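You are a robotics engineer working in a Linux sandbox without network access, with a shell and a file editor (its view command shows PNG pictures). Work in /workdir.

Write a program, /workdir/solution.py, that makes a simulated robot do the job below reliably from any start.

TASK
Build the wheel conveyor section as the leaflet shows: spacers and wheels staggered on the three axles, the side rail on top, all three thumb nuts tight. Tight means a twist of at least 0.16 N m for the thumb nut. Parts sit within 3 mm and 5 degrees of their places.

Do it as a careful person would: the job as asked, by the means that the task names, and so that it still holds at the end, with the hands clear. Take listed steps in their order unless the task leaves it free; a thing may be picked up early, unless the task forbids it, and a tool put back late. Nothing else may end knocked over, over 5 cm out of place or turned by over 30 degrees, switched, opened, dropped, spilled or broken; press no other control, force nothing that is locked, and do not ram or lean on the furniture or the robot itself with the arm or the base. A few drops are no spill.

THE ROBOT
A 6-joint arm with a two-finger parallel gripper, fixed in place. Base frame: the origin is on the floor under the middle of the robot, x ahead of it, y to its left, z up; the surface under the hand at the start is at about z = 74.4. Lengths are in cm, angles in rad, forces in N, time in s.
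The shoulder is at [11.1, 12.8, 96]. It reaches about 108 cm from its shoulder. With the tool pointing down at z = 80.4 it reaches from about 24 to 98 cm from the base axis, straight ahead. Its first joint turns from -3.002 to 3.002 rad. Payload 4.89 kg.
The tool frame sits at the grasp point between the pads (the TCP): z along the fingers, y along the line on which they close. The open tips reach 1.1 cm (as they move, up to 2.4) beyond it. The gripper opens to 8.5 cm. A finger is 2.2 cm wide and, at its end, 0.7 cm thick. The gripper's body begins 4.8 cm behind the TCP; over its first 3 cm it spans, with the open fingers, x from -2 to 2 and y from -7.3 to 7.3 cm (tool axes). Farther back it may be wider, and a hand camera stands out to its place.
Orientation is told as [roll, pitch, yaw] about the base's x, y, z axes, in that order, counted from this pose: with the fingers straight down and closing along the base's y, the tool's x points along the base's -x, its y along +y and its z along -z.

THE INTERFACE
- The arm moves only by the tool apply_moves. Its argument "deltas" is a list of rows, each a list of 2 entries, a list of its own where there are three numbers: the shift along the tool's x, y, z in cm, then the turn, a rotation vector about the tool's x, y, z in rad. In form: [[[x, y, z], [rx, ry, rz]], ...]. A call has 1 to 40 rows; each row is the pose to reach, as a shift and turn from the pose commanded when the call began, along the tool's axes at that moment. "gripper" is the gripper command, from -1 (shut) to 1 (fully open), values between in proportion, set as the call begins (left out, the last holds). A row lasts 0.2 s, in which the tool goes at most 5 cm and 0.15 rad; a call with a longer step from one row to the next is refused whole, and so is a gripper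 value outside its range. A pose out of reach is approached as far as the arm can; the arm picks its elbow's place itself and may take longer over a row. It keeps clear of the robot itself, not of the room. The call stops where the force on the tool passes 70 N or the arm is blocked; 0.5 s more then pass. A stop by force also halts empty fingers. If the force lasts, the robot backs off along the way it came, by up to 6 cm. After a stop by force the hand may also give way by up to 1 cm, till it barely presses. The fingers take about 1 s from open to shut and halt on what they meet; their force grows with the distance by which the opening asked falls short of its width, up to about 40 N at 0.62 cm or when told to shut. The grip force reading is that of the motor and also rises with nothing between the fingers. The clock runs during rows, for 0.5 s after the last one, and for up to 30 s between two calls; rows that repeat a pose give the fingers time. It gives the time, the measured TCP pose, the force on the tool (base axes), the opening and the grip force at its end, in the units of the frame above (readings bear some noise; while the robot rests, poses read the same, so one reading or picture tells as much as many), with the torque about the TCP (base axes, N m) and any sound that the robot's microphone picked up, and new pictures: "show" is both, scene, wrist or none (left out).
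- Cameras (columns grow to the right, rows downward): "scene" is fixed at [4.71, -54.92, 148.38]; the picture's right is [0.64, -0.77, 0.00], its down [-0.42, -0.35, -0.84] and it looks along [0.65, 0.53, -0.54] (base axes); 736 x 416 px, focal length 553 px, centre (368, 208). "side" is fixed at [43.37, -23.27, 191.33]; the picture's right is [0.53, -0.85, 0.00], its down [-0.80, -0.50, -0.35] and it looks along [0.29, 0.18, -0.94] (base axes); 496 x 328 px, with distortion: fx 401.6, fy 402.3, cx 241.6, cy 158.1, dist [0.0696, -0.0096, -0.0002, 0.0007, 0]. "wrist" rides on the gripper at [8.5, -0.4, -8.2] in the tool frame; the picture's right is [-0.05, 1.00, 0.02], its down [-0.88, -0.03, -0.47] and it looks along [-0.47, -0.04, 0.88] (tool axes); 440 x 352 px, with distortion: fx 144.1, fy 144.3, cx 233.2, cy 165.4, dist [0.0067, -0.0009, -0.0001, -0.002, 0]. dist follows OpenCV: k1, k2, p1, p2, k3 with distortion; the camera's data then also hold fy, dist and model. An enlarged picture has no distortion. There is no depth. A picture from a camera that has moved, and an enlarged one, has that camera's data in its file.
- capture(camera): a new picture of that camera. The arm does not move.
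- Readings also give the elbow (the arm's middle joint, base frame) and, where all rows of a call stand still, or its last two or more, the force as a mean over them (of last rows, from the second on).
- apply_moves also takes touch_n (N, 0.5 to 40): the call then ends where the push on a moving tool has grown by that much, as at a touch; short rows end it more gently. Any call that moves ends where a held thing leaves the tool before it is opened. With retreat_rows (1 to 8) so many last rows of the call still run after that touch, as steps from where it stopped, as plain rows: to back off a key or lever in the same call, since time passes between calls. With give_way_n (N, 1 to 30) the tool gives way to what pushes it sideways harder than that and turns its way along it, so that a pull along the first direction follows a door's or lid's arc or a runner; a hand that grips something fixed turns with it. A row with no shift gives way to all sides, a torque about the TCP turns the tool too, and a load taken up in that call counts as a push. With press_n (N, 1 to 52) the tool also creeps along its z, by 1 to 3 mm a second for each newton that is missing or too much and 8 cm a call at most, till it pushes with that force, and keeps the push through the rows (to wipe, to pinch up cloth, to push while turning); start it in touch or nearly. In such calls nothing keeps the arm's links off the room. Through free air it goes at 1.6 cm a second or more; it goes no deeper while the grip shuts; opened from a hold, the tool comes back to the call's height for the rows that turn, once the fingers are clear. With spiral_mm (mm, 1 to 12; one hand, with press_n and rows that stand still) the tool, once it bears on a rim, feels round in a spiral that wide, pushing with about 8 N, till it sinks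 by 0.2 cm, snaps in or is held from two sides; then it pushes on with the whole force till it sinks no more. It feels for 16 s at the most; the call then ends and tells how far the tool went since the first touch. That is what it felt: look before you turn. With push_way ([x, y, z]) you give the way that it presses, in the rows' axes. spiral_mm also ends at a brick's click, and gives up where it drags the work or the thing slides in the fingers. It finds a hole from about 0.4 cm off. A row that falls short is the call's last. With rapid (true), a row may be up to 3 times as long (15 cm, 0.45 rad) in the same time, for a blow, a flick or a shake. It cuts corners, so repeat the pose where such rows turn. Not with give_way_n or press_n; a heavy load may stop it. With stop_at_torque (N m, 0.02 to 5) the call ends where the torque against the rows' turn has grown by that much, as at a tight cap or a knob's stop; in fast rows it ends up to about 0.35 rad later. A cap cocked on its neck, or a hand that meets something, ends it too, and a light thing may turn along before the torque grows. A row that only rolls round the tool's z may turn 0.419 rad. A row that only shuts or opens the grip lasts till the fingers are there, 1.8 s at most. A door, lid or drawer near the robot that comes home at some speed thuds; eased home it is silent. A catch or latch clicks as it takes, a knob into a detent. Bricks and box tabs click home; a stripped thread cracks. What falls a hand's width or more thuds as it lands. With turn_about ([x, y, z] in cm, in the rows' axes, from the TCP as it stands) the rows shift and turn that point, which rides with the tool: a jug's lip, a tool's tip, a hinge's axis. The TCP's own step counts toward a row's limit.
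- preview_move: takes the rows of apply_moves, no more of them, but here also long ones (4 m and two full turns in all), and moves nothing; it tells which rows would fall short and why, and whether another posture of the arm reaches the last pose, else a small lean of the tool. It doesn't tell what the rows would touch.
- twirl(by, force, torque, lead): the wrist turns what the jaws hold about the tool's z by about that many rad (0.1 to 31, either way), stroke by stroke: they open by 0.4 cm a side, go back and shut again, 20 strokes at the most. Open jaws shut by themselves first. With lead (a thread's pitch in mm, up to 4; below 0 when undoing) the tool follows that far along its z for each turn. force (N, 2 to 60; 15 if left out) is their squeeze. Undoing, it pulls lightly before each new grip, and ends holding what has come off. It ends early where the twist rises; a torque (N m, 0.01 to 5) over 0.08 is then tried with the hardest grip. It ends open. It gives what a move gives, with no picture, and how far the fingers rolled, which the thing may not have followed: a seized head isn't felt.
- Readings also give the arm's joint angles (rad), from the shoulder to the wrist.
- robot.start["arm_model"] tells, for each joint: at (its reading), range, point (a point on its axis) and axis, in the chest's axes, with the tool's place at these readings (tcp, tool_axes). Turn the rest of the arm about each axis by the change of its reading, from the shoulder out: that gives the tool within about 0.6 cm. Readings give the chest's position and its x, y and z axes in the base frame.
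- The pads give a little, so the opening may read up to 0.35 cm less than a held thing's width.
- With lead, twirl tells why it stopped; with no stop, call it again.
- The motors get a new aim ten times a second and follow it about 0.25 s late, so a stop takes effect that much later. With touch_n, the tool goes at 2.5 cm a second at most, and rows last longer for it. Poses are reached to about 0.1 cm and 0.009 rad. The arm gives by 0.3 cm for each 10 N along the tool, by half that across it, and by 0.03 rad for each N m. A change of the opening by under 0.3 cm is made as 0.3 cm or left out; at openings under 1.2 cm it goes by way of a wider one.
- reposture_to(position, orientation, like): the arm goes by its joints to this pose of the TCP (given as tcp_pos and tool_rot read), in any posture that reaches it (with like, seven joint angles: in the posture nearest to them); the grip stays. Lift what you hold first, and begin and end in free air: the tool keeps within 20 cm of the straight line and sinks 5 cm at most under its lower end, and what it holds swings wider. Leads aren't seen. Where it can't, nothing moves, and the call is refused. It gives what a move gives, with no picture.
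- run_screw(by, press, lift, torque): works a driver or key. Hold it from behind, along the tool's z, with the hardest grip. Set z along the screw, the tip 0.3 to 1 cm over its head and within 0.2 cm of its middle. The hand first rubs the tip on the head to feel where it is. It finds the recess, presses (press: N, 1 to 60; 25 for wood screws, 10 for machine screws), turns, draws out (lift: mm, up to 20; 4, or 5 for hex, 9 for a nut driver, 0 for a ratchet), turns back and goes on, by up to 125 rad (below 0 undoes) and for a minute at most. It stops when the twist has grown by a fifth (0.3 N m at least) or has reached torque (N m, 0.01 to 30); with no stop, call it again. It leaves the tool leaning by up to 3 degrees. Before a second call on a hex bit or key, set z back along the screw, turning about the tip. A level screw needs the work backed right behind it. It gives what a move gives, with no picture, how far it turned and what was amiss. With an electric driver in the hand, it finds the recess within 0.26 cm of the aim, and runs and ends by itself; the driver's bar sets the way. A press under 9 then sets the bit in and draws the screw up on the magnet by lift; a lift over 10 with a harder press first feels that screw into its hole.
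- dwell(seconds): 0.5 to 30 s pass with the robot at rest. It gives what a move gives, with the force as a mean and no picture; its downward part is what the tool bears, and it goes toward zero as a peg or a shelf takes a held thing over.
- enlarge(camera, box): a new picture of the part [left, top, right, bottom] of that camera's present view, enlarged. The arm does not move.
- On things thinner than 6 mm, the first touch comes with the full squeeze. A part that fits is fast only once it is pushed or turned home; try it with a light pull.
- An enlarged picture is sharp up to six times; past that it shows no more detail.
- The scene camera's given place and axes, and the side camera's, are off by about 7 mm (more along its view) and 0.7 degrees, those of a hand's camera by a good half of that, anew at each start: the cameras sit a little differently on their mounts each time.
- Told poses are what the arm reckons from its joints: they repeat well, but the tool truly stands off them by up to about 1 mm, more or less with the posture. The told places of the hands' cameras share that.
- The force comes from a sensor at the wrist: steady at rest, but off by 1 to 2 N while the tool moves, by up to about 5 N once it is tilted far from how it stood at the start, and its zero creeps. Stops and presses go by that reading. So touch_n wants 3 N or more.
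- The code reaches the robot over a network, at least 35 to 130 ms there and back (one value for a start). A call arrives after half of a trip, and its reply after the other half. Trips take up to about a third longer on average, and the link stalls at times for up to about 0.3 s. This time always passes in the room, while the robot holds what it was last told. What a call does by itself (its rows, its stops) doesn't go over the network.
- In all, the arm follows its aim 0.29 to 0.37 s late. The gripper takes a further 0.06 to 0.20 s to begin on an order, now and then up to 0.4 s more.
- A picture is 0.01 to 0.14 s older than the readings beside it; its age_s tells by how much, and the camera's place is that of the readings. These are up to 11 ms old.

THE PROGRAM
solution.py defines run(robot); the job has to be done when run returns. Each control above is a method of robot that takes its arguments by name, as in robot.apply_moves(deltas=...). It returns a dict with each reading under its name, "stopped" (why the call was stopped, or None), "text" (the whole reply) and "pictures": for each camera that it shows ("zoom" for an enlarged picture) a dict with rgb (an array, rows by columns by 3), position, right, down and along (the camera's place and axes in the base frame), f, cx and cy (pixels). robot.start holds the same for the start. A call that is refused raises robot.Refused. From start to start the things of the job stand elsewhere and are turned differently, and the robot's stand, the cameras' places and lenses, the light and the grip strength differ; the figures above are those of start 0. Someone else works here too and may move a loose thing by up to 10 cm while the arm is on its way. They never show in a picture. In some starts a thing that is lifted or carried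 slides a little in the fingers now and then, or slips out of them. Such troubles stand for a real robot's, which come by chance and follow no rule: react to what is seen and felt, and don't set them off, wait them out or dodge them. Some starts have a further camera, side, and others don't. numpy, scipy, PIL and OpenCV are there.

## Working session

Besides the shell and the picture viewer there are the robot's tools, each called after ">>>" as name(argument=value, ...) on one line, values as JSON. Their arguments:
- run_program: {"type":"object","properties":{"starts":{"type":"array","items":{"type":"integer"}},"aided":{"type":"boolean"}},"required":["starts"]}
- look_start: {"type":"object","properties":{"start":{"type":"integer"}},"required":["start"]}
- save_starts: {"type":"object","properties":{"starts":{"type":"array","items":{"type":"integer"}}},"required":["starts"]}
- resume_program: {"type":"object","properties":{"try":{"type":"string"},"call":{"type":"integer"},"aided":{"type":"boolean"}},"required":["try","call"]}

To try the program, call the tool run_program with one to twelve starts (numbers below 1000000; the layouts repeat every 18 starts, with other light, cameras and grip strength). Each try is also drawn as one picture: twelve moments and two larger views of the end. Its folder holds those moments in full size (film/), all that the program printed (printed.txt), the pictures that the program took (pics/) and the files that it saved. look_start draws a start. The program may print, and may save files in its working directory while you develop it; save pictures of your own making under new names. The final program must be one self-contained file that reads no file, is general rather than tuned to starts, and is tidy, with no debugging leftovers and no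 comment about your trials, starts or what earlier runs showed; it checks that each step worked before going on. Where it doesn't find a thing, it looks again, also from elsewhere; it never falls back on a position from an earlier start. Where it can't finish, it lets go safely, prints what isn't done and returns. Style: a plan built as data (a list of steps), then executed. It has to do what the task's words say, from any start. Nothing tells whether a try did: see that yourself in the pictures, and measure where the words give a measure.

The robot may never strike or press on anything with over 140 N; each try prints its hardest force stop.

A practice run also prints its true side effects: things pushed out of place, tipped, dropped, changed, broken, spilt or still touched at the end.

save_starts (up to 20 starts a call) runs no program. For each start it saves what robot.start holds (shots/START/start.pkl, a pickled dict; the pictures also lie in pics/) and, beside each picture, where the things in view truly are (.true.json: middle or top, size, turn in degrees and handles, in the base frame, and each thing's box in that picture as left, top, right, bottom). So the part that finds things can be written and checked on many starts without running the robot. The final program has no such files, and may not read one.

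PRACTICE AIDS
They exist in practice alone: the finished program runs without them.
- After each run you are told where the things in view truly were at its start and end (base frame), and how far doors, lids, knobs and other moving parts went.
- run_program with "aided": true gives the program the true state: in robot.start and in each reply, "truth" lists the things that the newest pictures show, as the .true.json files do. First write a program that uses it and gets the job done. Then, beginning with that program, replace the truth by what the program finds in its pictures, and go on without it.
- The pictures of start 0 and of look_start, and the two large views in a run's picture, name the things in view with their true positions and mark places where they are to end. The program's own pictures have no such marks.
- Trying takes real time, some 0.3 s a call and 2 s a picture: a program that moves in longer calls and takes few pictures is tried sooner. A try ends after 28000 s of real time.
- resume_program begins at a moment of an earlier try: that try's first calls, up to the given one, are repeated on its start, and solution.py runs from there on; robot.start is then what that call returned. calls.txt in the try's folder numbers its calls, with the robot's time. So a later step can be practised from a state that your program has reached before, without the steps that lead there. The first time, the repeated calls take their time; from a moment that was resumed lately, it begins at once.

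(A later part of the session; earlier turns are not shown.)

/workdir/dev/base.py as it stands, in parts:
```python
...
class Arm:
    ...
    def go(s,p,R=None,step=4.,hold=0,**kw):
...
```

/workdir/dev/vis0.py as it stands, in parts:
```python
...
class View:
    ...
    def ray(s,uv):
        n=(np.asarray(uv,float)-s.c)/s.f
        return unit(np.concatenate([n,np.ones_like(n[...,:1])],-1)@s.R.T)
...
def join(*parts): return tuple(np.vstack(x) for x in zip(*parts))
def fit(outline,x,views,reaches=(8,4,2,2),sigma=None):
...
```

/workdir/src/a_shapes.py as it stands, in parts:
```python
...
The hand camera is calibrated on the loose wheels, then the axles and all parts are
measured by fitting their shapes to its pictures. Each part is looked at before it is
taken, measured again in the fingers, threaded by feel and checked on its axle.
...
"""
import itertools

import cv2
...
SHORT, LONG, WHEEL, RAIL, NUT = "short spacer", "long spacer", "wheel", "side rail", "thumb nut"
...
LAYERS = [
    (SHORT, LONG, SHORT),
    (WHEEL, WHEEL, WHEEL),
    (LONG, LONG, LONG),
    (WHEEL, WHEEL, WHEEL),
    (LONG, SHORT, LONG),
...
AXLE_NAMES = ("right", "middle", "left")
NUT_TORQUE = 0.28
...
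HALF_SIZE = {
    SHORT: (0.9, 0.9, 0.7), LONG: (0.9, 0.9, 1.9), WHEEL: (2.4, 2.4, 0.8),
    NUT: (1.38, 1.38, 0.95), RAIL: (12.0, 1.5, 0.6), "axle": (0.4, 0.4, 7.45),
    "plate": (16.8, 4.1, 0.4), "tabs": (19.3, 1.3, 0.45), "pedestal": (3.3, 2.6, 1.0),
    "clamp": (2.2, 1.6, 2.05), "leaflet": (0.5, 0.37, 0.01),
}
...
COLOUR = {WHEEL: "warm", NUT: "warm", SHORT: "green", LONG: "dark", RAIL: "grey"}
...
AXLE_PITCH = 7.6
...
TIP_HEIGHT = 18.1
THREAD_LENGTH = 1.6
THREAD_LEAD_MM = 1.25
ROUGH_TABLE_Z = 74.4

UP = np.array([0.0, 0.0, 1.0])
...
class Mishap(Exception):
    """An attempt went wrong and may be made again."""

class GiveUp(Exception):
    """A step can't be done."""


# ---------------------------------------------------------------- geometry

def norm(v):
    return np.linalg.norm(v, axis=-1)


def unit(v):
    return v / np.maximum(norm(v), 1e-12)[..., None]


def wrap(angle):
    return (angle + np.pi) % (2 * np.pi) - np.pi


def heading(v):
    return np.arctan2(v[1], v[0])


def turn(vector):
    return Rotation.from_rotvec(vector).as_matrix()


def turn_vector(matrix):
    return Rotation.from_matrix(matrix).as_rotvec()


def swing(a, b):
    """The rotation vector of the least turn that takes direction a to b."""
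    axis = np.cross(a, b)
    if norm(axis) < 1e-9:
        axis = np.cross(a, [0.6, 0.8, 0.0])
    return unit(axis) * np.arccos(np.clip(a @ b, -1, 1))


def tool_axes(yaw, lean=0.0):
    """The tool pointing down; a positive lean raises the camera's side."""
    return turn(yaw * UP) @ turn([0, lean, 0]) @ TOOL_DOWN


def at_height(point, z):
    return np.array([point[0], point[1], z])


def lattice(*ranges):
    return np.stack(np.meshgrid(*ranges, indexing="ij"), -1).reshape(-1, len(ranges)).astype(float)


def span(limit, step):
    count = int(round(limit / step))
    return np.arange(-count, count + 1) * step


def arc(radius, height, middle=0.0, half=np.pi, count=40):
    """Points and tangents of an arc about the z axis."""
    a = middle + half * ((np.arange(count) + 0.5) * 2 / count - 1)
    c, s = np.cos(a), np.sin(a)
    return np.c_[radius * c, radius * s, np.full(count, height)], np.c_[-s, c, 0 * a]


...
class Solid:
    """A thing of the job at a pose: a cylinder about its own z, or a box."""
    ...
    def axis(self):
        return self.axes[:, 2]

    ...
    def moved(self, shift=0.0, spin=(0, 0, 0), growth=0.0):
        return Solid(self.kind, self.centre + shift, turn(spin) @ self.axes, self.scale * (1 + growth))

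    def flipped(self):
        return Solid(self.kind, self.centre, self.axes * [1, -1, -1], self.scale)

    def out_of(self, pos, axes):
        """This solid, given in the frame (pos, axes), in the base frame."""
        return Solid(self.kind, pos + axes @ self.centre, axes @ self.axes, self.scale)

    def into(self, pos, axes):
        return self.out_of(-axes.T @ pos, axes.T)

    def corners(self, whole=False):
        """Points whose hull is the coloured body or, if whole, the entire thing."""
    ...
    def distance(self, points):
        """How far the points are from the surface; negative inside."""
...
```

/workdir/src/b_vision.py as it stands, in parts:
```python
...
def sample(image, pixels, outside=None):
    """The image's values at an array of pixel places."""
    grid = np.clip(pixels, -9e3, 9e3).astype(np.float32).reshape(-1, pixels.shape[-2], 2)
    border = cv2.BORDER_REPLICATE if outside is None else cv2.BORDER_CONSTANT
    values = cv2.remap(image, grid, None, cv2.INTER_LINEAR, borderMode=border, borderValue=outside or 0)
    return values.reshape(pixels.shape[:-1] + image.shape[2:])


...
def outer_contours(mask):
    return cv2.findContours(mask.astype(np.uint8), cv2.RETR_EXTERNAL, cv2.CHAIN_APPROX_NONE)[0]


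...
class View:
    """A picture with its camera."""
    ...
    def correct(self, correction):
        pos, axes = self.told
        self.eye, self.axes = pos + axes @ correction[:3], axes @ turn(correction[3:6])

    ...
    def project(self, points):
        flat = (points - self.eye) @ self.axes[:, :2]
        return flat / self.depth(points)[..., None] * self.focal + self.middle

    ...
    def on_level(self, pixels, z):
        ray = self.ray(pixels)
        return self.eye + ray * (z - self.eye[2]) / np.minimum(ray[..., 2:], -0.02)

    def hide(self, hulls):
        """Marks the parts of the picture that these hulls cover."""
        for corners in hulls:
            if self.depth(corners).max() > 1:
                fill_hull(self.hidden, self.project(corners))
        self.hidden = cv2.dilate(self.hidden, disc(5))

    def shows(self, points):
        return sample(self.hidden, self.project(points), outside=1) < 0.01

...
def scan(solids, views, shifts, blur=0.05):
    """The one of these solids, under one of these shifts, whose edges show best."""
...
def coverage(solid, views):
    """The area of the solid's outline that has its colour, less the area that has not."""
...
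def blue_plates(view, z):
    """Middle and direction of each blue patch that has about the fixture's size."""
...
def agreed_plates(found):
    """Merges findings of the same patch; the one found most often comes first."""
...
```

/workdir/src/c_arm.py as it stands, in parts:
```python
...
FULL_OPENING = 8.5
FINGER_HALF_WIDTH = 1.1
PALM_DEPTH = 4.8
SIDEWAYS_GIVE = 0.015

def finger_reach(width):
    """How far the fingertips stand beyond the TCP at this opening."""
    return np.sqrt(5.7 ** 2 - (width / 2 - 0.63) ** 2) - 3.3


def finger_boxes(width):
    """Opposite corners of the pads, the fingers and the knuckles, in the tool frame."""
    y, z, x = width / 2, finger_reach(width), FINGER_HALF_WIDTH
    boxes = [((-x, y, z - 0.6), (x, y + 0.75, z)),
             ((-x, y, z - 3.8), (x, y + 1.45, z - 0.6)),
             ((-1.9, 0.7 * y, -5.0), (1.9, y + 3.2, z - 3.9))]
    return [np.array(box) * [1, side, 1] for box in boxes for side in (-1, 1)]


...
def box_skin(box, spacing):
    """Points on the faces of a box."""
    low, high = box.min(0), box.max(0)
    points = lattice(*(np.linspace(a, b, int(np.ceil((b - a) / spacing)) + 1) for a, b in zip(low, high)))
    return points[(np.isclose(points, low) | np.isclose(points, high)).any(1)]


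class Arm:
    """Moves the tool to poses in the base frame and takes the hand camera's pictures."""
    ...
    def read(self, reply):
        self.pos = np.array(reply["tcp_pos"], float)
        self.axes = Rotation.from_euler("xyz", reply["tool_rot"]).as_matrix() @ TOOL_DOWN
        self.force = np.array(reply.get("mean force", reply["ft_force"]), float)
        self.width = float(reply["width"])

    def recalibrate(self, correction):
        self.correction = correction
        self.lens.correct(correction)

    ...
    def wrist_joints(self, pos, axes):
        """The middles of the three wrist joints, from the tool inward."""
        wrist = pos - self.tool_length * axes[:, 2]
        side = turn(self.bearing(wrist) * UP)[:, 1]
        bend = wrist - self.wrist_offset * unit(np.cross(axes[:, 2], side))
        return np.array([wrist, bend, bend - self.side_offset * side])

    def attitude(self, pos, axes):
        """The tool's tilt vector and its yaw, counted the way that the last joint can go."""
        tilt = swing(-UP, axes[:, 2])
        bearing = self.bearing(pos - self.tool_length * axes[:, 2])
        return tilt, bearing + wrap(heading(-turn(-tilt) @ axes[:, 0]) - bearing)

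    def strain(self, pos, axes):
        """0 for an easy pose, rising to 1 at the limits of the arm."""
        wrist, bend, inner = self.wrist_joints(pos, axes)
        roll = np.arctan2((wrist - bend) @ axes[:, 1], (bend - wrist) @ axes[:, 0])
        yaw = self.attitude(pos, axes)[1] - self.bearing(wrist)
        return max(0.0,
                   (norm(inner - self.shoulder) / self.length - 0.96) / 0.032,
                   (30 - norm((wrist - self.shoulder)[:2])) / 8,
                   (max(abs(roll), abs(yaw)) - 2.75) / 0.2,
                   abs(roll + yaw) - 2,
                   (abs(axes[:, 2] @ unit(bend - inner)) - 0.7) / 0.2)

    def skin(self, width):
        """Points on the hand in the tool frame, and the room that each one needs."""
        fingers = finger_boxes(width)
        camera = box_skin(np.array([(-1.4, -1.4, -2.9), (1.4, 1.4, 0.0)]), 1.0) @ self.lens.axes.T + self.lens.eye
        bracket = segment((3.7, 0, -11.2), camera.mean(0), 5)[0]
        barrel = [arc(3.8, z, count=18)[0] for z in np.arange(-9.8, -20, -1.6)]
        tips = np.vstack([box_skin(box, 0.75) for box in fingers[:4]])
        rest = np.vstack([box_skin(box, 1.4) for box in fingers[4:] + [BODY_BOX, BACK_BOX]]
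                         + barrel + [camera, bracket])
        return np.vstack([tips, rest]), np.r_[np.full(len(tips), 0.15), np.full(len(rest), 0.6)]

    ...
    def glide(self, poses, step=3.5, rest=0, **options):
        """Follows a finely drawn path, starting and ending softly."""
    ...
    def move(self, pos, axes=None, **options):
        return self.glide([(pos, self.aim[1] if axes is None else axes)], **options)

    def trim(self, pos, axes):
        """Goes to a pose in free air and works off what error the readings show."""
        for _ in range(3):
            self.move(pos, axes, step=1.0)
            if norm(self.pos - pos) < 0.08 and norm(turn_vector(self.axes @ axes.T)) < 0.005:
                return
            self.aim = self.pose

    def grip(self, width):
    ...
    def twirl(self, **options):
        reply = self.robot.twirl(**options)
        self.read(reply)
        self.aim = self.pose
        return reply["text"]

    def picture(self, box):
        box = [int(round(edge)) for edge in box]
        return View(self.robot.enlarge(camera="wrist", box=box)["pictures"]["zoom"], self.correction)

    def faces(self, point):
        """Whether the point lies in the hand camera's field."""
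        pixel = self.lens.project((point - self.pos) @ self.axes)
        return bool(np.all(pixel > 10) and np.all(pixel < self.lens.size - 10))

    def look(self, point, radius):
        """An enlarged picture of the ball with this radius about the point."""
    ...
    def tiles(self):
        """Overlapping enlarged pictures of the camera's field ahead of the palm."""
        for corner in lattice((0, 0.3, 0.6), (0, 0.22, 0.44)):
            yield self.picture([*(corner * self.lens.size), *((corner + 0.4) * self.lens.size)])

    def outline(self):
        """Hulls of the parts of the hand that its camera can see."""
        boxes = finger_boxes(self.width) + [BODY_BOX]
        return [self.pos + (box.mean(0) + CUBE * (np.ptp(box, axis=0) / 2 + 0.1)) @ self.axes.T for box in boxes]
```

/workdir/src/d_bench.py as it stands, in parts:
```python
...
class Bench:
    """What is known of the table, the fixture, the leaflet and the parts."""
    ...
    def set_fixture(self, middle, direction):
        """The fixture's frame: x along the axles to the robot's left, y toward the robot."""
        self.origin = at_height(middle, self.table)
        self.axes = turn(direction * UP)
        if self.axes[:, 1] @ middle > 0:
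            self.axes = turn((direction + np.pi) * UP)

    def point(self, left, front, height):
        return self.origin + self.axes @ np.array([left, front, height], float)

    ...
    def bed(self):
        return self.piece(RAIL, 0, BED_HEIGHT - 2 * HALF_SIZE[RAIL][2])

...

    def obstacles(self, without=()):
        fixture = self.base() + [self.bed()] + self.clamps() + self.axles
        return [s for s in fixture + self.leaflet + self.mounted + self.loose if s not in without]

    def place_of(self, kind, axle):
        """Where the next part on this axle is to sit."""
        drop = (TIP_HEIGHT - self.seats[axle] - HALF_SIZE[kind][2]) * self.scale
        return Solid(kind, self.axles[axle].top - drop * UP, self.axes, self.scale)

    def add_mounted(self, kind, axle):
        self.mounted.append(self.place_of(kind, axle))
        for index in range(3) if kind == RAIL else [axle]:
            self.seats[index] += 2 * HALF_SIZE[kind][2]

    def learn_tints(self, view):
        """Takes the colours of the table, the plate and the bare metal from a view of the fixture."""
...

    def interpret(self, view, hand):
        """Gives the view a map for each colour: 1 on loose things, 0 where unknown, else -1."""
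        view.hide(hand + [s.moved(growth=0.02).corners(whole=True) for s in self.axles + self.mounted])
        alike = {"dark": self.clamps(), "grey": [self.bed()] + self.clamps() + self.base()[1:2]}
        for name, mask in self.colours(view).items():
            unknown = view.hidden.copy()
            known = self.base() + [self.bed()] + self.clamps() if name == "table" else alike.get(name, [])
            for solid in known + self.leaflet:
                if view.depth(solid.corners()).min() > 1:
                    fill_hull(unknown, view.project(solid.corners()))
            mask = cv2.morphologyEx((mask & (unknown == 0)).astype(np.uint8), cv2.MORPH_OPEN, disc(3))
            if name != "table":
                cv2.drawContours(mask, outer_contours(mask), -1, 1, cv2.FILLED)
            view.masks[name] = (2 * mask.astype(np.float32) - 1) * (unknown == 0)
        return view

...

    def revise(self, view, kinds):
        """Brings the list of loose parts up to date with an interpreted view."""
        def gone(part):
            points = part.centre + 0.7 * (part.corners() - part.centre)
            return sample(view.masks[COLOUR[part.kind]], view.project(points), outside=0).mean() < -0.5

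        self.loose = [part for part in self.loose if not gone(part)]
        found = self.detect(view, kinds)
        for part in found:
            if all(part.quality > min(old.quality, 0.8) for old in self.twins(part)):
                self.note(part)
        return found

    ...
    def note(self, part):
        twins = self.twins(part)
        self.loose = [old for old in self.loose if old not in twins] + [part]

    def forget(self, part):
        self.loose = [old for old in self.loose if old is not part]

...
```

```bash
cd /workdir && python3 - <<'E'
s=open('src/c_arm.py').read()
s=s.replace("((-1.9, 0.7 * y, -5.0), (1.9, y + 3.2, z - 3.9))","((-1.9, 0.7 * y, -4.7), (1.9, y + 3.2, z - 3.9))")
s=s.replace('''    def strain(self, pos, axes):''','''    def stretch(self, pos, axes):
        """Rises through 0 to 1 as the arm comes to its full length."""
        return (norm(self.wrist_joints(pos, axes)[2] - self.shoulder) / self.length - 0.96) / 0.032

    def within_reach(self, pos, axes):
        """The place, drawn toward the shoulder if it is too far out."""
        while self.stretch(pos, axes) > 1:
            pos = pos + 0.3 * unit(at_height(self.shoulder - pos, 0))
        return pos

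    def strain(self, pos, axes):''')
s=s.replace('''        return max(0.0,
                   (norm(inner - self.shoulder) / self.length - 0.96) / 0.032,
''','''        return max(0.0, self.stretch(pos, axes),
''')
s=s.replace('''    def skin(self, width):''','''    def links(self, pos, axes):
        """Points along the middle of the wrist and, at its lowest, the forearm."""
        wrist, bend, inner = self.wrist_joints(pos, axes)
        joints = [wrist, bend, inner, inner + 35 * unit(self.shoulder - inner) + 3 * UP]
        return np.vstack([np.linspace(a, b, 7) for a, b in zip(joints, joints[1:])])

    @functools.lru_cache(maxsize=None)
    def skin(self, width):''')
s=s.replace("SIDEWAYS_GIVE = 0.015","LINK_RADIUS = 6.0\nSIDEWAYS_GIVE = 0.015")
open('src/c_arm.py','w').write(s)
s=open('src/a_shapes.py').read()
s=s.replace("import itertools\n","import functools\nimport itertools\nfrom collections import Counter, namedtuple\n").replace('"plate": (16.8, 4.1, 0.4)','"plate": (17.0, 4.15, 0.4)')
open('src/a_shapes.py','w').write(s)
E
cat > src/e_planner.py <<'E'
# ---------------------------------------------------------------- planning moves

Grasp = namedtuple("Grasp", "pos axes opening")

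CARRY_HEIGHT = 6.0
STEEPEST_LEAN = 0.97


def cheapest(options, surcharge):
    """The best of some (cost, option) pairs once a slowly computed surcharge is added."""
    best, least = None, np.inf
    for cost, option in sorted(options, key=lambda pair: pair[0]):
        if cost >= least:
            break
        cost += surcharge(option)
        if cost < least:
            best, least = option, cost
    return best


def crowding(room):
    """The cost of having only this much room."""
    return np.inf if room < 0 else max(0.0, 1.5 - room)


class Planner:
    """Chooses poses and paths that the arm reaches and that keep clear of everything."""

    def __init__(self, arm, bench):
        self.arm, self.bench = arm, bench

    def room(self, pos, axes, width, held=None, without=()):
        """The room to spare around the arm and what it holds, up to 3 cm."""
        points, need = self.arm.skin(round(width, 1))
        if held:
            load = held.centre + box_skin(np.array([-held.half, held.half]), 1.0) @ held.axes.T
            points, need = np.vstack([points, load]), np.r_[need, np.zeros(len(load))]
        links = self.arm.links(pos, axes)
        points, need = np.vstack([pos + points @ axes.T, links]), np.r_[need, np.full(len(links), LINK_RADIUS)]
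        least = 3.0 if np.all(points[:, 2] - need > self.bench.table) else -1.0
        for solid in self.bench.obstacles(without):
            near = norm(points - solid.centre) - need < norm(solid.half) + least
            if near.any():
                least = min(least, (solid.distance(points[near]) - need[near]).min())
        return least

    def above(self, pos, axes, held=None):
        """The lowest place over this one that is well clear for travel."""
        lowest = (self.arm.skin(round(self.arm.width, 1))[0] @ axes[2]).min()
        if held:
            lowest = min(lowest, held.out_of(np.zeros(3), axes).lowest)
        pos = self.arm.within_reach(at_height(pos, max(pos[2], self.bench.table + CARRY_HEIGHT - lowest)), axes)
        while self.room(pos, axes, self.arm.width, held) < 1.8 and pos[2] < self.bench.table + 45:
            pos = self.arm.within_reach(pos + 1.5 * UP, axes)
        return pos

    def route(self, goal, goal_axes, held=None):
        """A path to the pose that stays low where it can and climbs over what is in the way."""
        arm = self.arm
        start = arm.aim[0]
        (tilt, yaw), (end_tilt, end_yaw) = arm.attitude(*arm.aim), arm.attitude(goal, goal_axes)
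        count = 2 + int(max(norm((goal - start)[:2]) / 2.5, abs(end_yaw - yaw) / 0.2, norm(end_tilt - tilt) / 0.15))
        nearest = min(45, *(norm((end - arm.shoulder)[:2]) for end in (start, goal)))
        poses = []
        for share in np.linspace(0, 1, count):
            axes = turn(tilt + share * (end_tilt - tilt)) @ tool_axes(yaw + share * (end_yaw - yaw))
            out = at_height(start + share * (goal - start) - arm.shoulder, 0)
            pos = at_height(arm.shoulder + unit(out) * max(norm(out), nearest), min(start[2], goal[2]))
            poses.append((self.above(pos, axes, held), axes))
        apart = np.abs(np.subtract.outer(np.arange(count), np.arange(count)))
        heights = ([pos[2] for pos, _ in poses] - 3.5 * np.maximum(apart - 1, 0)).max(1)
        poses = [(arm.within_reach(at_height(pos, z), axes), axes) for (pos, axes), z in zip(poses, heights)]
        return poses + [(goal, goal_axes)]

    def grasp_at(self, part, yaw, lean, play, raised=0.0):
        """The grasp with the pads as far round the part as the table allows."""
        axes = tool_axes(yaw, lean)
        width = 2 * part.half[1]
        free = min(part.centre[2] - part.lowest - 0.2, 0.7) - raised
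        corner = FINGER_HALF_WIDTH * abs(np.sin(lean))
        beyond = min((free - corner) / np.cos(lean), 1.0)
        return Grasp(part.centre - (finger_reach(width) - beyond) * axes[:, 2], axes, width + play)

    def grasp(self, part, upright=True):
        """The best grasp on the part; if upright, one in which it can be stood on an axle."""
        standing = part.kind != RAIL and abs(part.axis[2]) > 0.99
        along = part.axes[:, 0] if part.kind == RAIL else part.axis
        yaws = self.bench.facing + np.arange(24) * np.pi / 12 if standing else heading(along) + np.array([0, np.pi])
        options = []
        leans = (0, 0.15, -0.15, 0.3, -0.3, 0.45, -0.45, 0.62, -0.62, 0.79, -0.79)
        for yaw, lean, play in itertools.product(yaws, leans, (1.6, 0.8)):
            grasp = self.grasp_at(part, yaw, lean, play)
            lean_after = norm(swing(-grasp.axes[:, 2], right_way_up(part, grasp.axes).axis))
            strain = self.arm.strain(grasp.pos + UP, grasp.axes)
            if strain < 1 and (lean_after < STEEPEST_LEAN if upright else abs(lean) > 0.7):
                turning = abs(wrap(yaw - self.bench.facing))
                options.append((2 * abs(lean) + lean_after + 0.8 * strain + 0.1 * turning - 0.6 * play, grasp))

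        def surcharge(grasp):
            sight = np.linspace(part.centre, grasp.pos + 4 * UP + grasp.axes @ self.arm.lens.eye, 20)
            hidden = any(solid.distance(sight).min() < 0.3 for solid in self.bench.obstacles([part]))
            return hidden + crowding(min(
                self.room(self.arm.within_reach(grasp.pos + rise * UP, grasp.axes), *grasp[1:], without=[part])
                for rise in (0, 3, 6, 10)))

        return cheapest(options, surcharge)

    def delivery(self, held, axle):
        """The tool's axes in which the held part stands upright over the axle."""
        bench = self.bench
        options = []
        for yaw in np.arange(0, 2 * np.pi - 0.1, np.pi if held.kind == RAIL else np.pi / 6):
            axes = self.righted(held, tool_axes(bench.facing + yaw + (held.kind == RAIL) * np.pi / 2))
            pos = bench.axles[axle].top - axes @ held.bottom
            strain = self.arm.strain(pos + 3 * UP, axes)
            if strain < 1:
                options.append((strain + 0.5 * abs(wrap(yaw)), (pos - self.entry(held) * UP, axes)))
        width = 2 * held.half[1] + 1.0
        pose = cheapest(options, lambda pose: crowding(self.room(*pose, width, without=[bench.axles[axle]])))
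        if pose is None:
            raise Mishap(f"the {held.kind} can't be brought onto the axle as it is held")
        return pose[1]

    def righted(self, held, axes):
        """The tool's axes nearest to these in which the held part lies as it must on the axles."""
        axes = turn(swing(axes @ held.axis, UP)) @ axes
        if held.kind == RAIL:
            axes = turn(wrap(2 * (heading(self.bench.axes[:, 0]) - heading(axes @ held.axes[:, 0]))) / 2 * UP) @ axes
        return axes

    def entry(self, held):
        """How far the part must go over the axle's tip before it may be let go."""
        return (NUT_ENTRY if held.kind == NUT else THREAD_LENGTH + 0.6) * self.bench.scale

    def stroke(self, held, axes, axle):
        """How far the hand can take the part down the axle."""
        own = self.bench.axles[axle]
        width = round(2 * held.half[1] + 1.0, 1)
        skin = self.arm.skin(width)[0]
        body = skin[skin[:, 2] <= -PALM_DEPTH] @ axes.T
        depth = self.entry(held)
        while depth + 0.25 < (own.top - self.bench.place_of(held.kind, axle).bottom)[2]:
            pos = own.top - axes @ held.bottom - (depth + 0.2) * UP
            if own.distance(pos + body).min() < 0.55 or self.room(pos, axes, width, without=[own]) < 0.1:
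                break
            depth += 0.2
        return depth


def right_way_up(part, axes):
    """The part, named so that its top is toward the hand, if either end may be up."""
    return part.flipped() if part.kind != NUT and part.axis @ axes[:, 2] > 0 else part


E
python3 - <<'E'
import pickle,numpy as np
d=pickle.load(open('/workdir/shots/0/start.pkl','rb'))
m=d['arm_model']
for k,v in m.items(): print(k,np.round(v,2).tolist() if not isinstance(v,str) else v)
print([k for k in d])
E
grep -i -A3 twirl runs/003_start0/printed.txt | cut -c1-600 | head -20; grep -n -i "nut\|twirl" runs/003_start0/solution.py
```

```text
at [-0.38, -0.12, 0.0, 1.64, 1.52, 1.57, -0.38]
range [[-2.97, 2.97], [-1.66, 1.95], [0.0, 0.0], [0.03, 2.86], [-1.15, 4.76], [-2.97, 2.97], [-3.05, 3.05]]
point [[6.0, 0.0, 0.0], [11.06, 12.84, 0.0], [11.06, 12.84, 0.0], [1.36, 2.58, 42.17], [37.78, -11.77, 44.21], [42.44, 0.04, 44.21], [51.74, -3.63, 34.21]]
axis [[0.0, 0.0, 1.0], [0.37, 0.93, 0.0], [0.0, 0.0, 0.0], [0.37, 0.93, 0.0], [-0.37, -0.93, 0.0], [-0.93, 0.37, -0.0], [0.0, -0.0, -1.0]]
18:    a.zoom(T,6,'tip'); a.zoom([90.8,1.7,75.5],6,'nut'); a.zoom([91,32,75.5],3,'rail')Traceback (most recent call last):
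  File "<stdin>", line 4, in <module>
    return _wrapfunc(a, 'round', decimals=decimals, out=out)
    return _wrapit(obj, method, *args, **kwds)
    result = getattr(arr, method)(*args, **kwds)
numpy._core._exceptions._UFuncOutputCastingError: Cannot cast ufunc 'multiply' output from dtype('float64') to dtype('bool') with casting rule 'same_kind'
```

```bash
cd /workdir && cat > src/f_scout.py <<'E'
# ---------------------------------------------------------------- finding things

# Poses for calibrating the camera: left, front and height from the fixture, yaw, lean.
STATIONS = [(0, 0, 33, 0, 0), (0, -4, 26, 0, 0), (-6, -4, 24, 0, 0), (-3, 0, 24, -1.5, 0),
            (0, -2, 27, 0, -0.35), (3, 0, 24, 1.5, 0), (6, -4, 24, 0, 0), (0, 0, 24, 0, 0.35)]
# Poses for looking over the table: left and front from the fixture, and yaw.
LOOKOUTS = [(0, 6, 0), (-35, 6, 0), (35, 6, 0), (20, -8, 1.6), (0, -8, -1.6), (-20, -8, -1.6), (0, -8, 1.6),
            (-48, 18, 0), (-16, 24, 0), (16, 24, 0), (52, 18, 0), (48, -14, 0), (-44, -14, 0)]
LOOKOUT_HEIGHT = 37.0


class Scout:
    """Measures the workplace with the hand camera and keeps track of the parts."""

    def __init__(self, robot):
        self.robot = robot
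        self.arm = Arm(robot)
        self.bench = Bench()
        self.planner = Planner(self.arm, self.bench)
        self.held = None
        self.tip_views = []
        self.wanted = Counter(itertools.chain(*LAYERS, [RAIL], [NUT] * len(AXLE_NAMES)))

    def go(self, pos, axes):
        self.arm.glide(self.planner.route(self.arm.within_reach(pos, axes), axes, self.held), rest=1)

    def hover(self, pos, yaw, lean=0.0):
        axes = tool_axes(yaw, lean)
        self.go(self.planner.above(pos, axes), axes)

    def see(self, point, radius):
        return self.bench.interpret(self.arm.look(point, radius), self.arm.outline())

    def fixture_guesses(self):
        def plates(pictures):
            return agreed_plates([p for picture in pictures for p in blue_plates(View(picture), ROUGH_TABLE_Z + 0.8)])

        yield from plates(self.robot.start["pictures"].values())
        for bearing in (0, -0.6, -1.2, 0.6, 1.2, 1.8):
            self.hover(turn(bearing * UP) @ [62, 0, ROUGH_TABLE_Z + LOOKOUT_HEIGHT], bearing)
            yield from plates(self.robot.capture(camera="wrist")["pictures"].values())

    def find_fixture(self):
        bench = self.bench
        for middle, direction in self.fixture_guesses():
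            bench.set_fixture(middle, direction)
            self.hover(bench.point(0, -4, LOOKOUT_HEIGHT), bench.facing)
            view = self.arm.look(middle, 24)
            plates = agreed_plates(blue_plates(view, middle[2]))
            if plates:
                bench.set_fixture(*plates[0])
                bench.learn_tints(view)
                bench.assume_axles(1.08)
                return
        raise Mishap("the fixture is not in sight")

    def touch_table(self):
        """Feels the table's height on the freest spot in front of the fixture."""
        arm, bench = self.arm, self.bench
        self.hover(bench.point(0, 8, LOOKOUT_HEIGHT), bench.facing)
        view = self.see(bench.point(0, 16, 0), 26)
        spots = bench.origin + lattice(span(24, 1), np.arange(12, 23), [0]) @ bench.axes.T
        around = lattice(span(6, 0.4), span(6, 0.4), [0])
        bare = sample(view.masks["table"], view.project(spots[:, None] + around), outside=-1)
        spot = spots[np.argmax(bare @ np.exp(-norm(around) / 2) - 0.01 * norm(spots - bench.origin))]
        arm.grip(0.0)
        self.go(spot + 8 * UP, tool_axes(bench.facing))
        for depth, step, back in ((9.0, 0.3, 0.8), (1.6, 0.06, 8.0)):
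            if not arm.move(arm.aim[0] - depth * UP, step=step, touch_n=3):
                raise Mishap("the fingers didn't meet the table")
            level = arm.pos[2] - finger_reach(0.0)
            arm.move(arm.aim[0] + back * UP)
        arm.grip(FULL_OPENING)
        bench.origin[2] = level
        bench.assume_axles(1.08)

    def sight_wheel(self, view, top):
        """The wheel near this point as a camera that is not yet calibrated shows it."""
        sizes = [Solid(WHEEL, top - 0.8 * s * UP, np.eye(3), s) for s in np.arange(0.86, 1.2, 0.04)]
        shifts = lattice(span(2.4, 0.16), span(2.4, 0.16), [0])
        return fit(scan(sizes, [view], shifts, blur=0.12), [view], (0.3, 0.3, 0), growth=0.05)

    def near_wheels(self):
        """The tops of the wheels around the fixture, the nearest first."""
        bench, tops = self.bench, []
        for left, front, yaw in LOOKOUTS:
            self.hover(bench.point(left, front, LOOKOUT_HEIGHT), bench.facing + yaw)
            wide = self.see(at_height(self.arm.pos, bench.table), 36)
            for contour in outer_contours(wide.masks["warm"] > 0):
                shape = wide.on_level(contour[:, 0], bench.table + 1.6)
                top = shape.mean(0)
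                if 3.8 < np.ptp(shape, axis=0).max() < 8 and all(norm(top - other) > 4 for other in tops):
                    wheel = self.sight_wheel(self.arm.look(top, 4), top)
                    tops += [wheel.top] if wheel.quality > 0.65 else []
            if len(tops) >= 4:
                return sorted(tops, key=lambda top: norm(top - bench.origin))
        raise Mishap("too few wheels are in sight")

    def calibrate(self):
        """Finds how the camera truly sits on the hand, from wheels seen from many poses."""
        arm, bench = self.arm, self.bench
        tops = np.array(self.near_wheels()[:4])
        sightings, self.tip_views = [], []
        for left, front, height, yaw, lean in STATIONS:
            self.hover(bench.point(left, front, height), bench.facing + yaw, lean)
            self.tip_views.append([self.see(axle.top - 2 * UP, 3) for axle in bench.axles])
            for index, top in enumerate(tops):
                if arm.faces(top):
                    view = self.see(top, 4)
                    wheel = self.sight_wheel(view, top)
                    if wheel.quality > 0.65 and view.shows(wheel.corners()).mean() > 0.7:
                        sightings.append((view, index, view.project(wheel.top), wheel.scale / view.depth(wheel.top)))

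        def misses(x):
            rows = []
            for view, index, pixel, size in sightings:
                view.correct(x[:6])
                top = at_height(x[7 + 2 * index:], bench.table + 1.6 * x[6])
                rows.append([*np.cross(view.ray(pixel), top - view.eye), 2 * (size * view.depth(top) - x[6])])
            return np.array(rows).reshape(-1, 4)

        x = guess = np.r_[np.zeros(6), 1.0, tops[:, :2].ravel()]
        spread = np.r_[[0.8] * 3, [0.01] * 3, 0.1, [3] * 8]
        for loss in ("soft_l1", "cauchy"):
            x = least_squares(lambda x: np.r_[misses(x).ravel() / 0.03, (x - guess) / spread], x, loss=loss).x
        if (norm(misses(x)) < 0.1).sum() < 12:
            raise Mishap("the views of the wheels don't agree")
        arm.recalibrate(x[:6])
        bench.scale = x[6]

    def measure_axles(self):
        """Fits the axles' tips to the pictures taken while calibrating."""
        arm, bench = self.arm, self.bench
        self.find_fixture()
        bench.assume_axles(bench.scale)
        axles = []
        for axle, views in zip(bench.axles, zip(*self.tip_views)):
            for view in views:
                view.correct(arm.correction)
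            axle = scan([axle], views, lattice(span(1.4, 0.08), span(1.4, 0.08), [0]), blur=0.08)
            axle = scan([axle], views, lattice(span(0.12, 0.03), span(0.12, 0.03), span(0.4, 0.05)), blur=0.03)
            axles.append(fit(axle, views, (0.1, 0.1, 0.1), reaches=(0.05, 0.04, 0.04)))
        right, middle, left = (axle.top for axle in axles)
        scale = norm(left - right) / (2 * AXLE_PITCH)
        if norm((left + right) / 2 - middle) > 0.15 or abs(scale - bench.scale) > 0.02:
            raise Mishap("the axles' tips don't lie as they must")
        bench.scale, bench.axles = scale, axles
        bench.set_fixture(middle, heading(left - right))

    def find_leaflet(self):
        arm, bench = self.arm, self.bench
        for left, front, lean in ((0, 4, -0.55), (-10, 0, -0.7), (10, 8, -0.4)):
            self.hover(bench.point(left, front, LOOKOUT_HEIGHT), bench.facing, lean)
            view = arm.look(bench.point(0, -25, 0), 34)
            view.hide(arm.outline())
            if bench.find_leaflet(view):
                return

    def missing(self):
        """The parts that are still wanted but not known to lie anywhere."""
        return self.wanted - Counter(part.kind for part in self.bench.loose if part.quality > SURE)

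    def look_around(self):
        for view in self.arm.tiles():
            self.bench.revise(self.bench.interpret(view, self.arm.outline()))
        if RAIL in self.missing():
            self.bench.revise(self.see(at_height(self.arm.pos, self.bench.table), 34), [RAIL])
        for part in list(self.bench.loose):
            if part.quality < 0.8 and self.arm.faces(part.centre):
                self.bench.revise(self.see(part.centre, norm(part.half) + 3))

    def take_stock(self):
        """Looks from place after place until every part still wanted is accounted for."""
        bench = self.bench
        for left, front, yaw in LOOKOUTS:
            if not self.missing():
                return
            self.hover(bench.point(left, front, LOOKOUT_HEIGHT), bench.facing + yaw)
            self.look_around()


E
cat > src/g_fitter.py <<'E'
# ---------------------------------------------------------------- assembling

def search_pattern(*radii):
    """No offset, then rings of offsets."""
    return np.vstack([np.zeros(3)] + [arc(radius, 0, count=6 * ring)[0] for ring, radius in enumerate(radii, 1)])


class Fitter(Scout):
    """Takes the parts and puts them on the axles."""

    def __init__(self, robot):
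        super().__init__(robot)
        self.home = None
        self.nuts = {}

    def refit(self, part, view):
        """The part as this view shows it, or None if it isn't there any more."""
        shifts = lattice(span(0.6, 0.1), span(0.6, 0.1), [0])
        seen = fit(scan([part], [view], shifts, blur=0.08), [view], (0.3, 0.3, 0), (0, 0, 0.1))
        return seen if seen.quality > SURE and coverage(seen, [view]) > 0 else None

    def choose(self, kind):
        """The part of this kind that lies nearest to the fixture and can be taken, with its grasp."""
        parts = [part for part in self.bench.loose if part.kind == kind and part.quality > SURE]
        for part in sorted(parts, key=lambda part: self.bench.bed().distance(part.centre)):
            grasp = self.planner.grasp(part)
            if grasp:
                return part, grasp
        raise Mishap(f"no {kind} lies where it can be taken")

    def take(self, part, grasp):
        """Grips the part, looking at it again on the way down."""
        arm, bench = self.arm, self.bench
        arm.grip(grasp.opening)
        self.go(grasp.pos + 7 * UP, grasp.axes)
        view = self.see(part.centre, norm(part.half) + 4)
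        seen = self.refit(part, view)
        bench.forget(part)
        bench.revise(view)
        if seen is None:
            raise Mishap(f"the {part.kind} is no longer where it was")
        bench.note(seen)
        squaring = turn(turn_vector(seen.axes @ part.axes.T) * (part.kind == RAIL or abs(part.axis[2]) < 0.99))
        pos, axes = seen.centre + squaring @ (grasp.pos - part.centre), squaring @ grasp.axes
        if self.planner.room(pos, axes, grasp.opening, without=[seen]) < -0.1:
            raise Mishap(f"something is in the way of the {part.kind}")
        blocked = arm.move(pos, axes, step=0.5, touch_n=7)
        view = self.see(seen.centre, norm(seen.half) + 0.8)
        bench.forget(seen)
        last = self.refit(seen, view)
        if blocked or last is None or norm(last.centre - seen.centre) > 0.4:
            raise Mishap(f"the fingers didn't come round the {part.kind}")
        last = fit(last, [view], (0.1, 0.1, 0), (0, 0, 0.05), growth=0.01, reaches=(0.06, 0.06))
        arm.grip(0.0)
        if abs(arm.width - 2 * part.half[1]) > 0.45:
            arm.grip(grasp.opening)
            raise Mishap(f"the fingers didn't close on the {part.kind}")
        self.held = between_pads(right_way_up(last, arm.axes).into(*arm.pose))
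        self.home = last
        arm.move(arm.within_reach(arm.aim[0] + 2.5 * UP, axes), step=1.0)

    def check_grip(self):
        """Measures how the part sits in the fingers now."""
        arm = self.arm
        if arm.width < 2 * self.held.half[1] - 0.5:
            raise Mishap(f"the {self.held.kind} has left the fingers")
        part = self.held.out_of(*arm.pose)
        view = arm.look(part.centre + (part.kind == RAIL) * 6 * arm.axes[:, 0], min(norm(part.half) + 1.2, 7))
        view.hide(arm.outline())
        askew = (0, 0, 0.03 * (part.kind == RAIL))
        unmoved = fit(part, [view], (0, 0.1, 0), askew, frame=arm.axes, reaches=(0.08, 0.05, 0.05))
        tilts = [part.moved(spin=angle * arm.axes[:, 1]) for angle in span(0.3, 0.06)]
        slid = scan(tilts, [view], lattice(span(1.0, 0.08), [0], np.arange(-0.4, 1.4, 0.2)) @ arm.axes.T, blur=0.06)
        slid = fit(slid, [view], (0.3, 0.1, 0.3), np.add(askew, (0, 0.05, 0)), frame=arm.axes, reaches=(0.1, 0.05, 0.05))
        part = unmoved if unmoved.quality > slid.quality - 0.05 else slid
        if part.quality < 0.4:
            raise Mishap(f"the {part.kind} doesn't sit square in the fingers")
        self.held = part.into(*arm.pose)

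    def feel_down(self, over, depth):
        """Lowers the held part from the tool place `over`, feeling round wherever it catches."""
        arm = self.arm
        free = arm.force
        for _ in range(5):
            if not arm.move(over - depth * UP, step=0.25, touch_n=5):
                return over
            caught = (over - arm.pos)[2]
            if caught > depth - 0.1:
                return over
            radii = (0.17, 0.33) if caught < 0.08 else (0.06, 0.12, 0.19)
            middle = over + at_height(arm.force - free, 0) * SIDEWAYS_GIVE
            for offset in search_pattern(*radii):
                over = middle + offset
                arm.move(over - (caught + 0.25) * UP, step=0.25, rest=2)
                if (arm.force - free)[2] < 3.5:
                    break
            else:
                break
        raise Mishap(f"the {self.held.kind} didn't go onto the axle")

    def thread(self, axle):
        """Takes the held part down the axle as far as the hand can go, and lets go."""
        arm, planner = self.arm, self.planner
        tip = self.bench.axles[axle].top
        axes = planner.delivery(self.held, axle)
        self.go(tip - axes @ self.held.bottom + 2 * UP, axes)
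        self.check_grip()
        axes = planner.righted(self.held, axes)
        over = tip - axes @ self.held.bottom
        arm.trim(over + 0.6 * UP, axes)
        over = self.feel_down(over, planner.entry(self.held))
        if self.held.kind != NUT:
            arm.move(over - planner.stroke(self.held, axes, axle) * UP, step=0.5, touch_n=10)
        self.let_go()

    def let_go(self):
        self.arm.grip(2 * self.held.half[1] + 1.0)
        self.held = None

    def on_axle(self, kind, axle):
        """The part that is on this axle over those already mounted, or None."""
        arm, bench = self.arm, self.bench
        seat = bench.place_of(kind, axle)
        tip = bench.axles[axle].top
        heights = lattice([0], [0], np.arange(0, (tip - seat.bottom)[2] + 0.2, 0.06))
        for yaw in (0, 0.6, -0.6):
            self.hover(tip + tool_axes(bench.facing + yaw) @ [3, 0, -6], bench.facing + yaw)
            view = self.see(seat.centre, min(norm(seat.half) + 1, 10))
            part = fit(seat, [view], (0.03, 0.03, 0.1), reaches=(0.1, 0.06, 0.06))
            if part.quality < SURE:
                view = self.see((seat.bottom + tip) / 2 + seat.half[2] * UP, len(heights) * 0.03 + norm(seat.half))
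                part = fit(scan([seat], [view], heights), [view], (0.05, 0.05, 0.1), (0.05, 0.05, 0))
            if part.quality > SURE and coverage(part, [view]) >= 0:
                return part
        return None

    def mount(self, kind, axle):
        bench = self.bench
        self.take_stock()
        self.take(*self.choose(kind))
        self.thread(axle)
        part = self.on_axle(kind, axle)
        if part is None:
            raise Mishap(f"the {kind} is not on the axle")
        if kind == NUT:
            self.nuts[axle] = part
            bench.mounted.append(part)
        elif norm(part.centre - bench.place_of(kind, axle).centre) < 0.35:
            bench.add_mounted(kind, axle)
        else:
            raise Mishap(f"the {kind} hangs on the axle")
        self.wanted[kind] -= 1

    def tighten(self, axle):
        arm, bench = self.arm, self.bench
        seat = bench.place_of(NUT, axle)
        for _ in range(7):
            nut = seat.moved((self.nuts[axle].centre - seat.centre) * UP)
            grasp = self.planner.grasp_at(nut, bench.facing, 0, 1.0, raised=0.3)
            arm.grip(grasp.opening)
            self.go(grasp.pos + 4 * UP, grasp.axes)
            arm.move(grasp.pos, step=0.5, touch_n=7)
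            report = arm.twirl(by=31, force=20, torque=NUT_TORQUE, lead=THREAD_LEAD_MM)
            bench.mounted.pop()
            nut = self.on_axle(NUT, axle)
            if nut is None:
                raise Mishap("the thumb nut is not on the axle")
            self.nuts[axle] = nut
            bench.mounted.append(nut)
            if "rose to the torque" in report and norm(nut.centre - seat.centre) < 0.25:
                return
        raise Mishap("the thumb nut doesn't run down")

    def recover(self):
        """Puts back what is still held and brings the hand up into free air."""
        arm = self.arm
        if self.held and arm.width > 0.5:
            axes = arm.aim[1]
            self.go(self.home.centre - axes @ self.held.centre + 3 * UP, axes)
            arm.move(arm.aim[0] - 4 * UP, step=0.3, touch_n=4)
        if self.held:
            self.let_go()
        arm.move(self.planner.above(*arm.aim))

    def withdraw(self):
        self.hover(self.bench.point(0, 20, LOOKOUT_HEIGHT), self.bench.facing)


def between_pads(part):
    """A part given in the tool frame, centred and squared as the closing pads leave it."""
    along = part.axes[:, 0] if part.kind == RAIL else part.axis
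    return part.moved(part.centre * [0, -1, 0], swing(along, unit(along * [1, 0, 1])))


# ---------------------------------------------------------------- the plan

Step = namedtuple("Step", "goal action arguments", defaults=[()])
ATTEMPTS = 8


def build_plan():
    plan = [Step("find the fixture", Fitter.find_fixture),
            Step("find the leaflet", Fitter.find_leaflet),
            Step("feel the table's height", Fitter.touch_table),
            Step("calibrate the hand camera", Fitter.calibrate),
            Step("measure the axles", Fitter.measure_axles),
            Step("find the leaflet", Fitter.find_leaflet),
            Step("find the parts", Fitter.take_stock)]
    for level, layer in enumerate(LAYERS, 1):
        plan += [Step(f"put a {kind} on the {AXLE_NAMES[axle]} axle (layer {level})", Fitter.mount, (kind, axle))
                 for axle, kind in enumerate(layer)]
    plan.append(Step("put the side rail on top", Fitter.mount, (RAIL, 1)))
    for axle, name in enumerate(AXLE_NAMES):
        plan.append(Step(f"set a thumb nut on the {name} axle", Fitter.mount, (NUT, axle)))
        plan.append(Step(f"tighten the {name} thumb nut", Fitter.tighten, (axle,)))
    return plan + [Step("take the hand clear", Fitter.withdraw)]


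def carry_out(step, fitter):
    """Tries a step until it has worked. Returns whether it did."""
    for _ in range(ATTEMPTS):
        try:
            step.action(fitter, *step.arguments)
            return True
        except (Mishap, fitter.robot.Refused) as mishap:
            print(f"{step.goal}: {mishap}")
            fitter.recover()
    return False


def run(robot):
    fitter = Fitter(robot)
    plan = build_plan()
    for done, step in enumerate(plan):
        if not carry_out(step, fitter):
            carry_out(plan[-1], fitter)
            print("Not done:", "; ".join(left.goal for left in plan[done:-1]))
            return
    print("The conveyor section is built and its thumb nuts are tight.")
E
python3 - <<'E'
s=open('/workdir/src/d_bench.py').read()
s=s.replace('''    def obstacles(self''','''    def assume_axles(self, scale):
        """Stands the axles where they would be in a kit of this scale."""
        middle = TIP_HEIGHT - HALF_SIZE["axle"][2]
        self.axles = [Solid("axle", self.point(k * AXLE_PITCH * self.scale, 0, middle * scale), self.axes, scale)
                      for k in (-1, 0, 1)]

    def obstacles(self''').replace("def revise(self, view, kinds):","def revise(self, view, kinds=tuple(COLOUR)):")
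open('/workdir/src/d_bench.py','w').write(s+"\n\n")
s=open('/workdir/src/a_shapes.py').read()
s=s.replace("ROUGH_TABLE_Z = 74.4\n","NUT_ENTRY = 0.5\nROUGH_TABLE_Z = 74.4\n\n# A thing counts as seen when this share of its edges is found.\nSURE = 0.6\n").replace('''class GiveUp(Exception):
    """A step can't be done."""


''','')
open('/workdir/src/a_shapes.py','w').write(s)
s=open('/workdir/src/f_scout.py').read()
s=s.replace("self.tip_views.append([self.see(axle.top - 2 * UP, 3) for axle in bench.axles])","self.tip_views.append([arm.look(axle.top - 2 * UP, 3) for axle in bench.axles])").replace("""            view = arm.look(bench.point(0, -25, 0), 34)
            view.hide(arm.outline())
            if bench.find_leaflet(view):""","""            if bench.find_leaflet(arm.look(bench.point(0, -25, 0), 34)):""").replace("self.bench.interpret(self.arm.look(point, radius), self.arm.outline())","self.bench.interpret(self.arm.look(point, radius))").replace("self.bench.interpret(view, self.arm.outline())","self.bench.interpret(view)")
open('/workdir/src/f_scout.py','w').write(s)
s=open('/workdir/src/g_fitter.py').read()
s=s.replace("        view.hide(arm.outline())\n","")
open('/workdir/src/g_fitter.py','w').write(s)
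s=open('/workdir/src/d_bench.py').read()
s=s.replace("def interpret(self, view, hand):","def interpret(self, view):").replace("view.hide(hand + [s","view.hide([s")
open('/workdir/src/d_bench.py','w').write(s)
s=open('/workdir/src/c_arm.py').read()
s=s.replace('''        return View(self.robot.enlarge(camera="wrist", box=box)["pictures"]["zoom"], self.correction)
''','''        view = View(self.robot.enlarge(camera="wrist", box=box)["pictures"]["zoom"], self.correction)
        view.hide(self.outline())
        return view
''')
open('/workdir/src/c_arm.py','w').write(s)
E
cat > build.py <<'E'
"""python3 build.py [dev hook files...]: joins src/* to solution.py. Lines that end in '#D' are kept only in dev builds."""
import sys,os
parts=[open('/workdir/src/'+f).read().strip('\n') for f in sorted(os.listdir('/workdir/src')) if f.endswith('.py')]
text='\n\n\n'.join(parts)+'\n'
if len(sys.argv)>1:
    text+=''.join('\n\n'+open('/workdir/dev/'+h+'.py').read() for h in sys.argv[1:])
else:
    text=''.join(l for l in text.splitlines(True) if not l.rstrip().endswith('#D'))
open('/workdir/solution.py','w').write(text)
compile(text,'solution.py','exec'); print(len(text.splitlines()),'lines')
E
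ls runs/010_start0/pics | head -5; cat runs/010_start0/pics/*zoom.json | head -c 900; head -5 runs/010_start0/calls.txt | cut -c1-200; grep -rh "rose to" runs/*/printed.txt runs/*/log.txt | head -2 | cut -c1-500
```

```text
000_scene.json
000_scene.png
000_side.json
000_side.png
000_wrist.json
{"position": [43.28, -4.13, 124.17], "right": [0.0493, 0.9986, -0.0177], "down": [0.8834, -0.0353, 0.4672], "along": [0.4659, -0.0386, -0.884], "f": 144.8, "cx": 230.9, "cy": 164.7, "age_s": 0.023}{"position": [4.71, -54.92, 148.38], "right": [0.6373, -0.7706, 0.0], "down": [-0.4194, -0.3469, -0.8389], "along": [0.6464, 0.5347, -0.5443], "f": 1052.3, "cx": 292.9, "cy": 255.5, "age_s": 0.03}{"position": [4.71, -54.92, 148.38], "right": [0.6373, -0.7706, 0.0], "down": [-0.4194, -0.3469, -0.8389], "along": [0.6464, 0.5347, -0.5443], "f": 1052.3, "cx": 292.9, "cy": 255.5, "age_s": 0.023}{"position": [4.71, -54.92, 148.38], "right": [0.6373, -0.7706, 0.0], "down": [-0.4194, -0.3469, -0.8389], "along": [0.6464, 0.5347, -0.5443], "f": 1052.3, "cx": 292.9, "cy": 255.5, "age_s": 0.023}{"position": [4.71, -54.92, 148.38], "right": [0.6373, -0.7706, 0.0], "down": [-0.4194, -0.3469, -0.8389], "along1 0.1 s capture
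2 0.1 s enlarge
3 2.4 s apply_moves
4 3.7 s apply_moves
5 3.8 s enlarge
  twirl [-0.03  0.03 -1.54] [0.002, 0.019, 0.468] 4.22 552.4 [-0.4, 0.6, 0.4] [-0.1, -0.06, 0.0] ['stops so far: 2, the hardest at 70 N', 'fingers rolled: 11.345', 'strokes: 6', 'stopped: the twist at the wrist rose to the torque asked for']
  twirl [ 0.01 -0.01 -0.72] [0.002, 0.014, 0.496] 4.28 778.8 [-0.4, 0.5, -0.3] [-0.08, -0.06, -0.01] ['stops so far: 2, the hardest at 70 N', 'fingers rolled: 14.364', 'strokes: 7', 'stopped: the twist at the wrist rose to the torque asked for']
```

```bash
cd /workdir && cat > dev/log.py <<'E'
# ---- dev hook: logging
import pickle, time, traceback, builtins
np.set_printoptions(precision=2, suppress=True, linewidth=250)
_out = open('log.txt', 'w'); _rec = []; _t = [0.0]; _npic = [0]; _F = [None]
def L(*a): builtins.print('[%d p%d t%.0f]' % (len(_rec), _npic[0], _t[0]), *a, file=_out, flush=True)
def print(*a): builtins.print(*a); L('PRINT', *a)
Solid.__repr__ = lambda s: '<%s %s ax%s s%.3f q%.2f>' % (s.kind, s.centre, s.axis, s.scale, s.quality)
class _Rob:
    def __init__(s, r): s._r = r; s.start = r.start; s.Refused = r.Refused
    def __getattr__(s, n):
        def call(**kw):
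            r = getattr(s._r, n)(**kw)
            q = dict(r); q['pictures'] = {k: {a: b for a, b in p.items() if a != 'rgb'} for k, p in r.get('pictures', {}).items()}
            _npic[0] += bool(q['pictures']); _rec.append((n, kw, q)); _t[0] = r.get('time_s', _t[0])
            if n == 'twirl': L('   twirl', r['tcp_pos'], r['tool_rot'], r['width'], r['text'].split('\n')[-3:])
            elif r.get('stopped'): L('   stop', r['stopped'][:50], r['tcp_pos'], r['ft_force'], r['width'])
            if 'heard' in r['text']: L('   ', [l for l in r['text'].split('\n') if 'heard' in l])
            return r
        return call
def _wrap(cls, name, show):
    f = getattr(cls, name)
    def g(s, *a, **k):
        n = len(_rec); r = f(s, *a, **k); L(' ', name, show(s, a, r, len(_rec) - n)); return r
    setattr(cls, name, g)
def _att(s, ax):
    t, y = s.arm.attitude(s.bench.origin, ax); return 'yaw %.2f tilt %.2f' % (y - s.bench.facing, norm(t))
_wrap(Scout, 'find_fixture', lambda s, a, r, n: (s.bench.origin, round(s.bench.facing, 3), s.bench.tints))
_wrap(Scout, 'touch_table', lambda s, a, r, n: s.bench.table)
_wrap(Scout, 'calibrate', lambda s, a, r, n: (s.arm.correction * [1, 1, 1, 1e3, 1e3, 1e3], s.bench.scale))
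_wrap(Scout, 'measure_axles', lambda s, a, r, n: ([(x.top, round(x.quality, 2)) for x in s.bench.axles], s.bench.scale, [round((x.top[2] - s.bench.table) / s.bench.scale, 2) for x in s.bench.axles]))
_wrap(Scout, 'find_leaflet', lambda s, a, r, n: (n, [((l.centre - l.axes[:, 1] * l.half[1] - s.bench.origin) @ s.bench.axes, l.scale) for l in s.bench.leaflet]))
_wrap(Scout, 'look_around', lambda s, a, r, n: (dict(s.missing()), len(s.bench.loose), [p for p in s.bench.loose if p.quality < .8 or p.axis[2] < .9]))
_wrap(Fitter, 'choose', lambda s, a, r, n: (r[0], _att(s, r[1].axes), round(r[1].opening, 1)))
_wrap(Fitter, 'refit', lambda s, a, r, n: r)
_wrap(Fitter, 'take', lambda s, a, r, n: (s.held, s.arm.width))
_wrap(Fitter, 'check_grip', lambda s, a, r, n: (s.held, s.arm.width, _att(s, s.arm.axes)))
def _fd(s, a, r, n):
    b = s.held.out_of(*s.arm.pose).bottom; t = min((x.top for x in s.bench.axles), key=lambda t: norm(t - b))
    return n, r - a[0], b - t, s.arm.force
_wrap(Fitter, 'feel_down', _fd)
_wrap(Fitter, 'on_axle', lambda s, a, r, n: (n, r and (r.centre - s.bench.place_of(*a).centre, round(r.quality, 2))))
_wrap(Planner, 'stroke', lambda s, a, r, n: r)
_co = carry_out
def carry_out(step, fitter):
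    _F[0] = fitter; L('STEP', step.goal); return _co(step, fitter)
_run = run
def run(robot):
    t = time.time()
    try: _run(_Rob(robot))
    except Exception: L(traceback.format_exc()); raise
    finally:
        L('END real %.0f cpu %.0f' % (time.time() - t, time.process_time()))
        if not getattr(robot, 'replay', 0): pickle.dump((robot.start, _rec), open('rec.pkl', 'wb'))
E
sed -i "s/np.set_printoptions(precision=2, suppress=True, linewidth=250)/np.set_printoptions(precision=2, suppress=True, linewidth=250, legacy='1.25')/; s/if not getattr(robot, 'replay', 0)/if type(robot).__name__ != 'Replay'/" dev/log.py
rm -rf runs/002* runs/003* runs/008* runs/006_start{20,21,26,32,45}; python3 build.py log
```

```text
1494 lines
```

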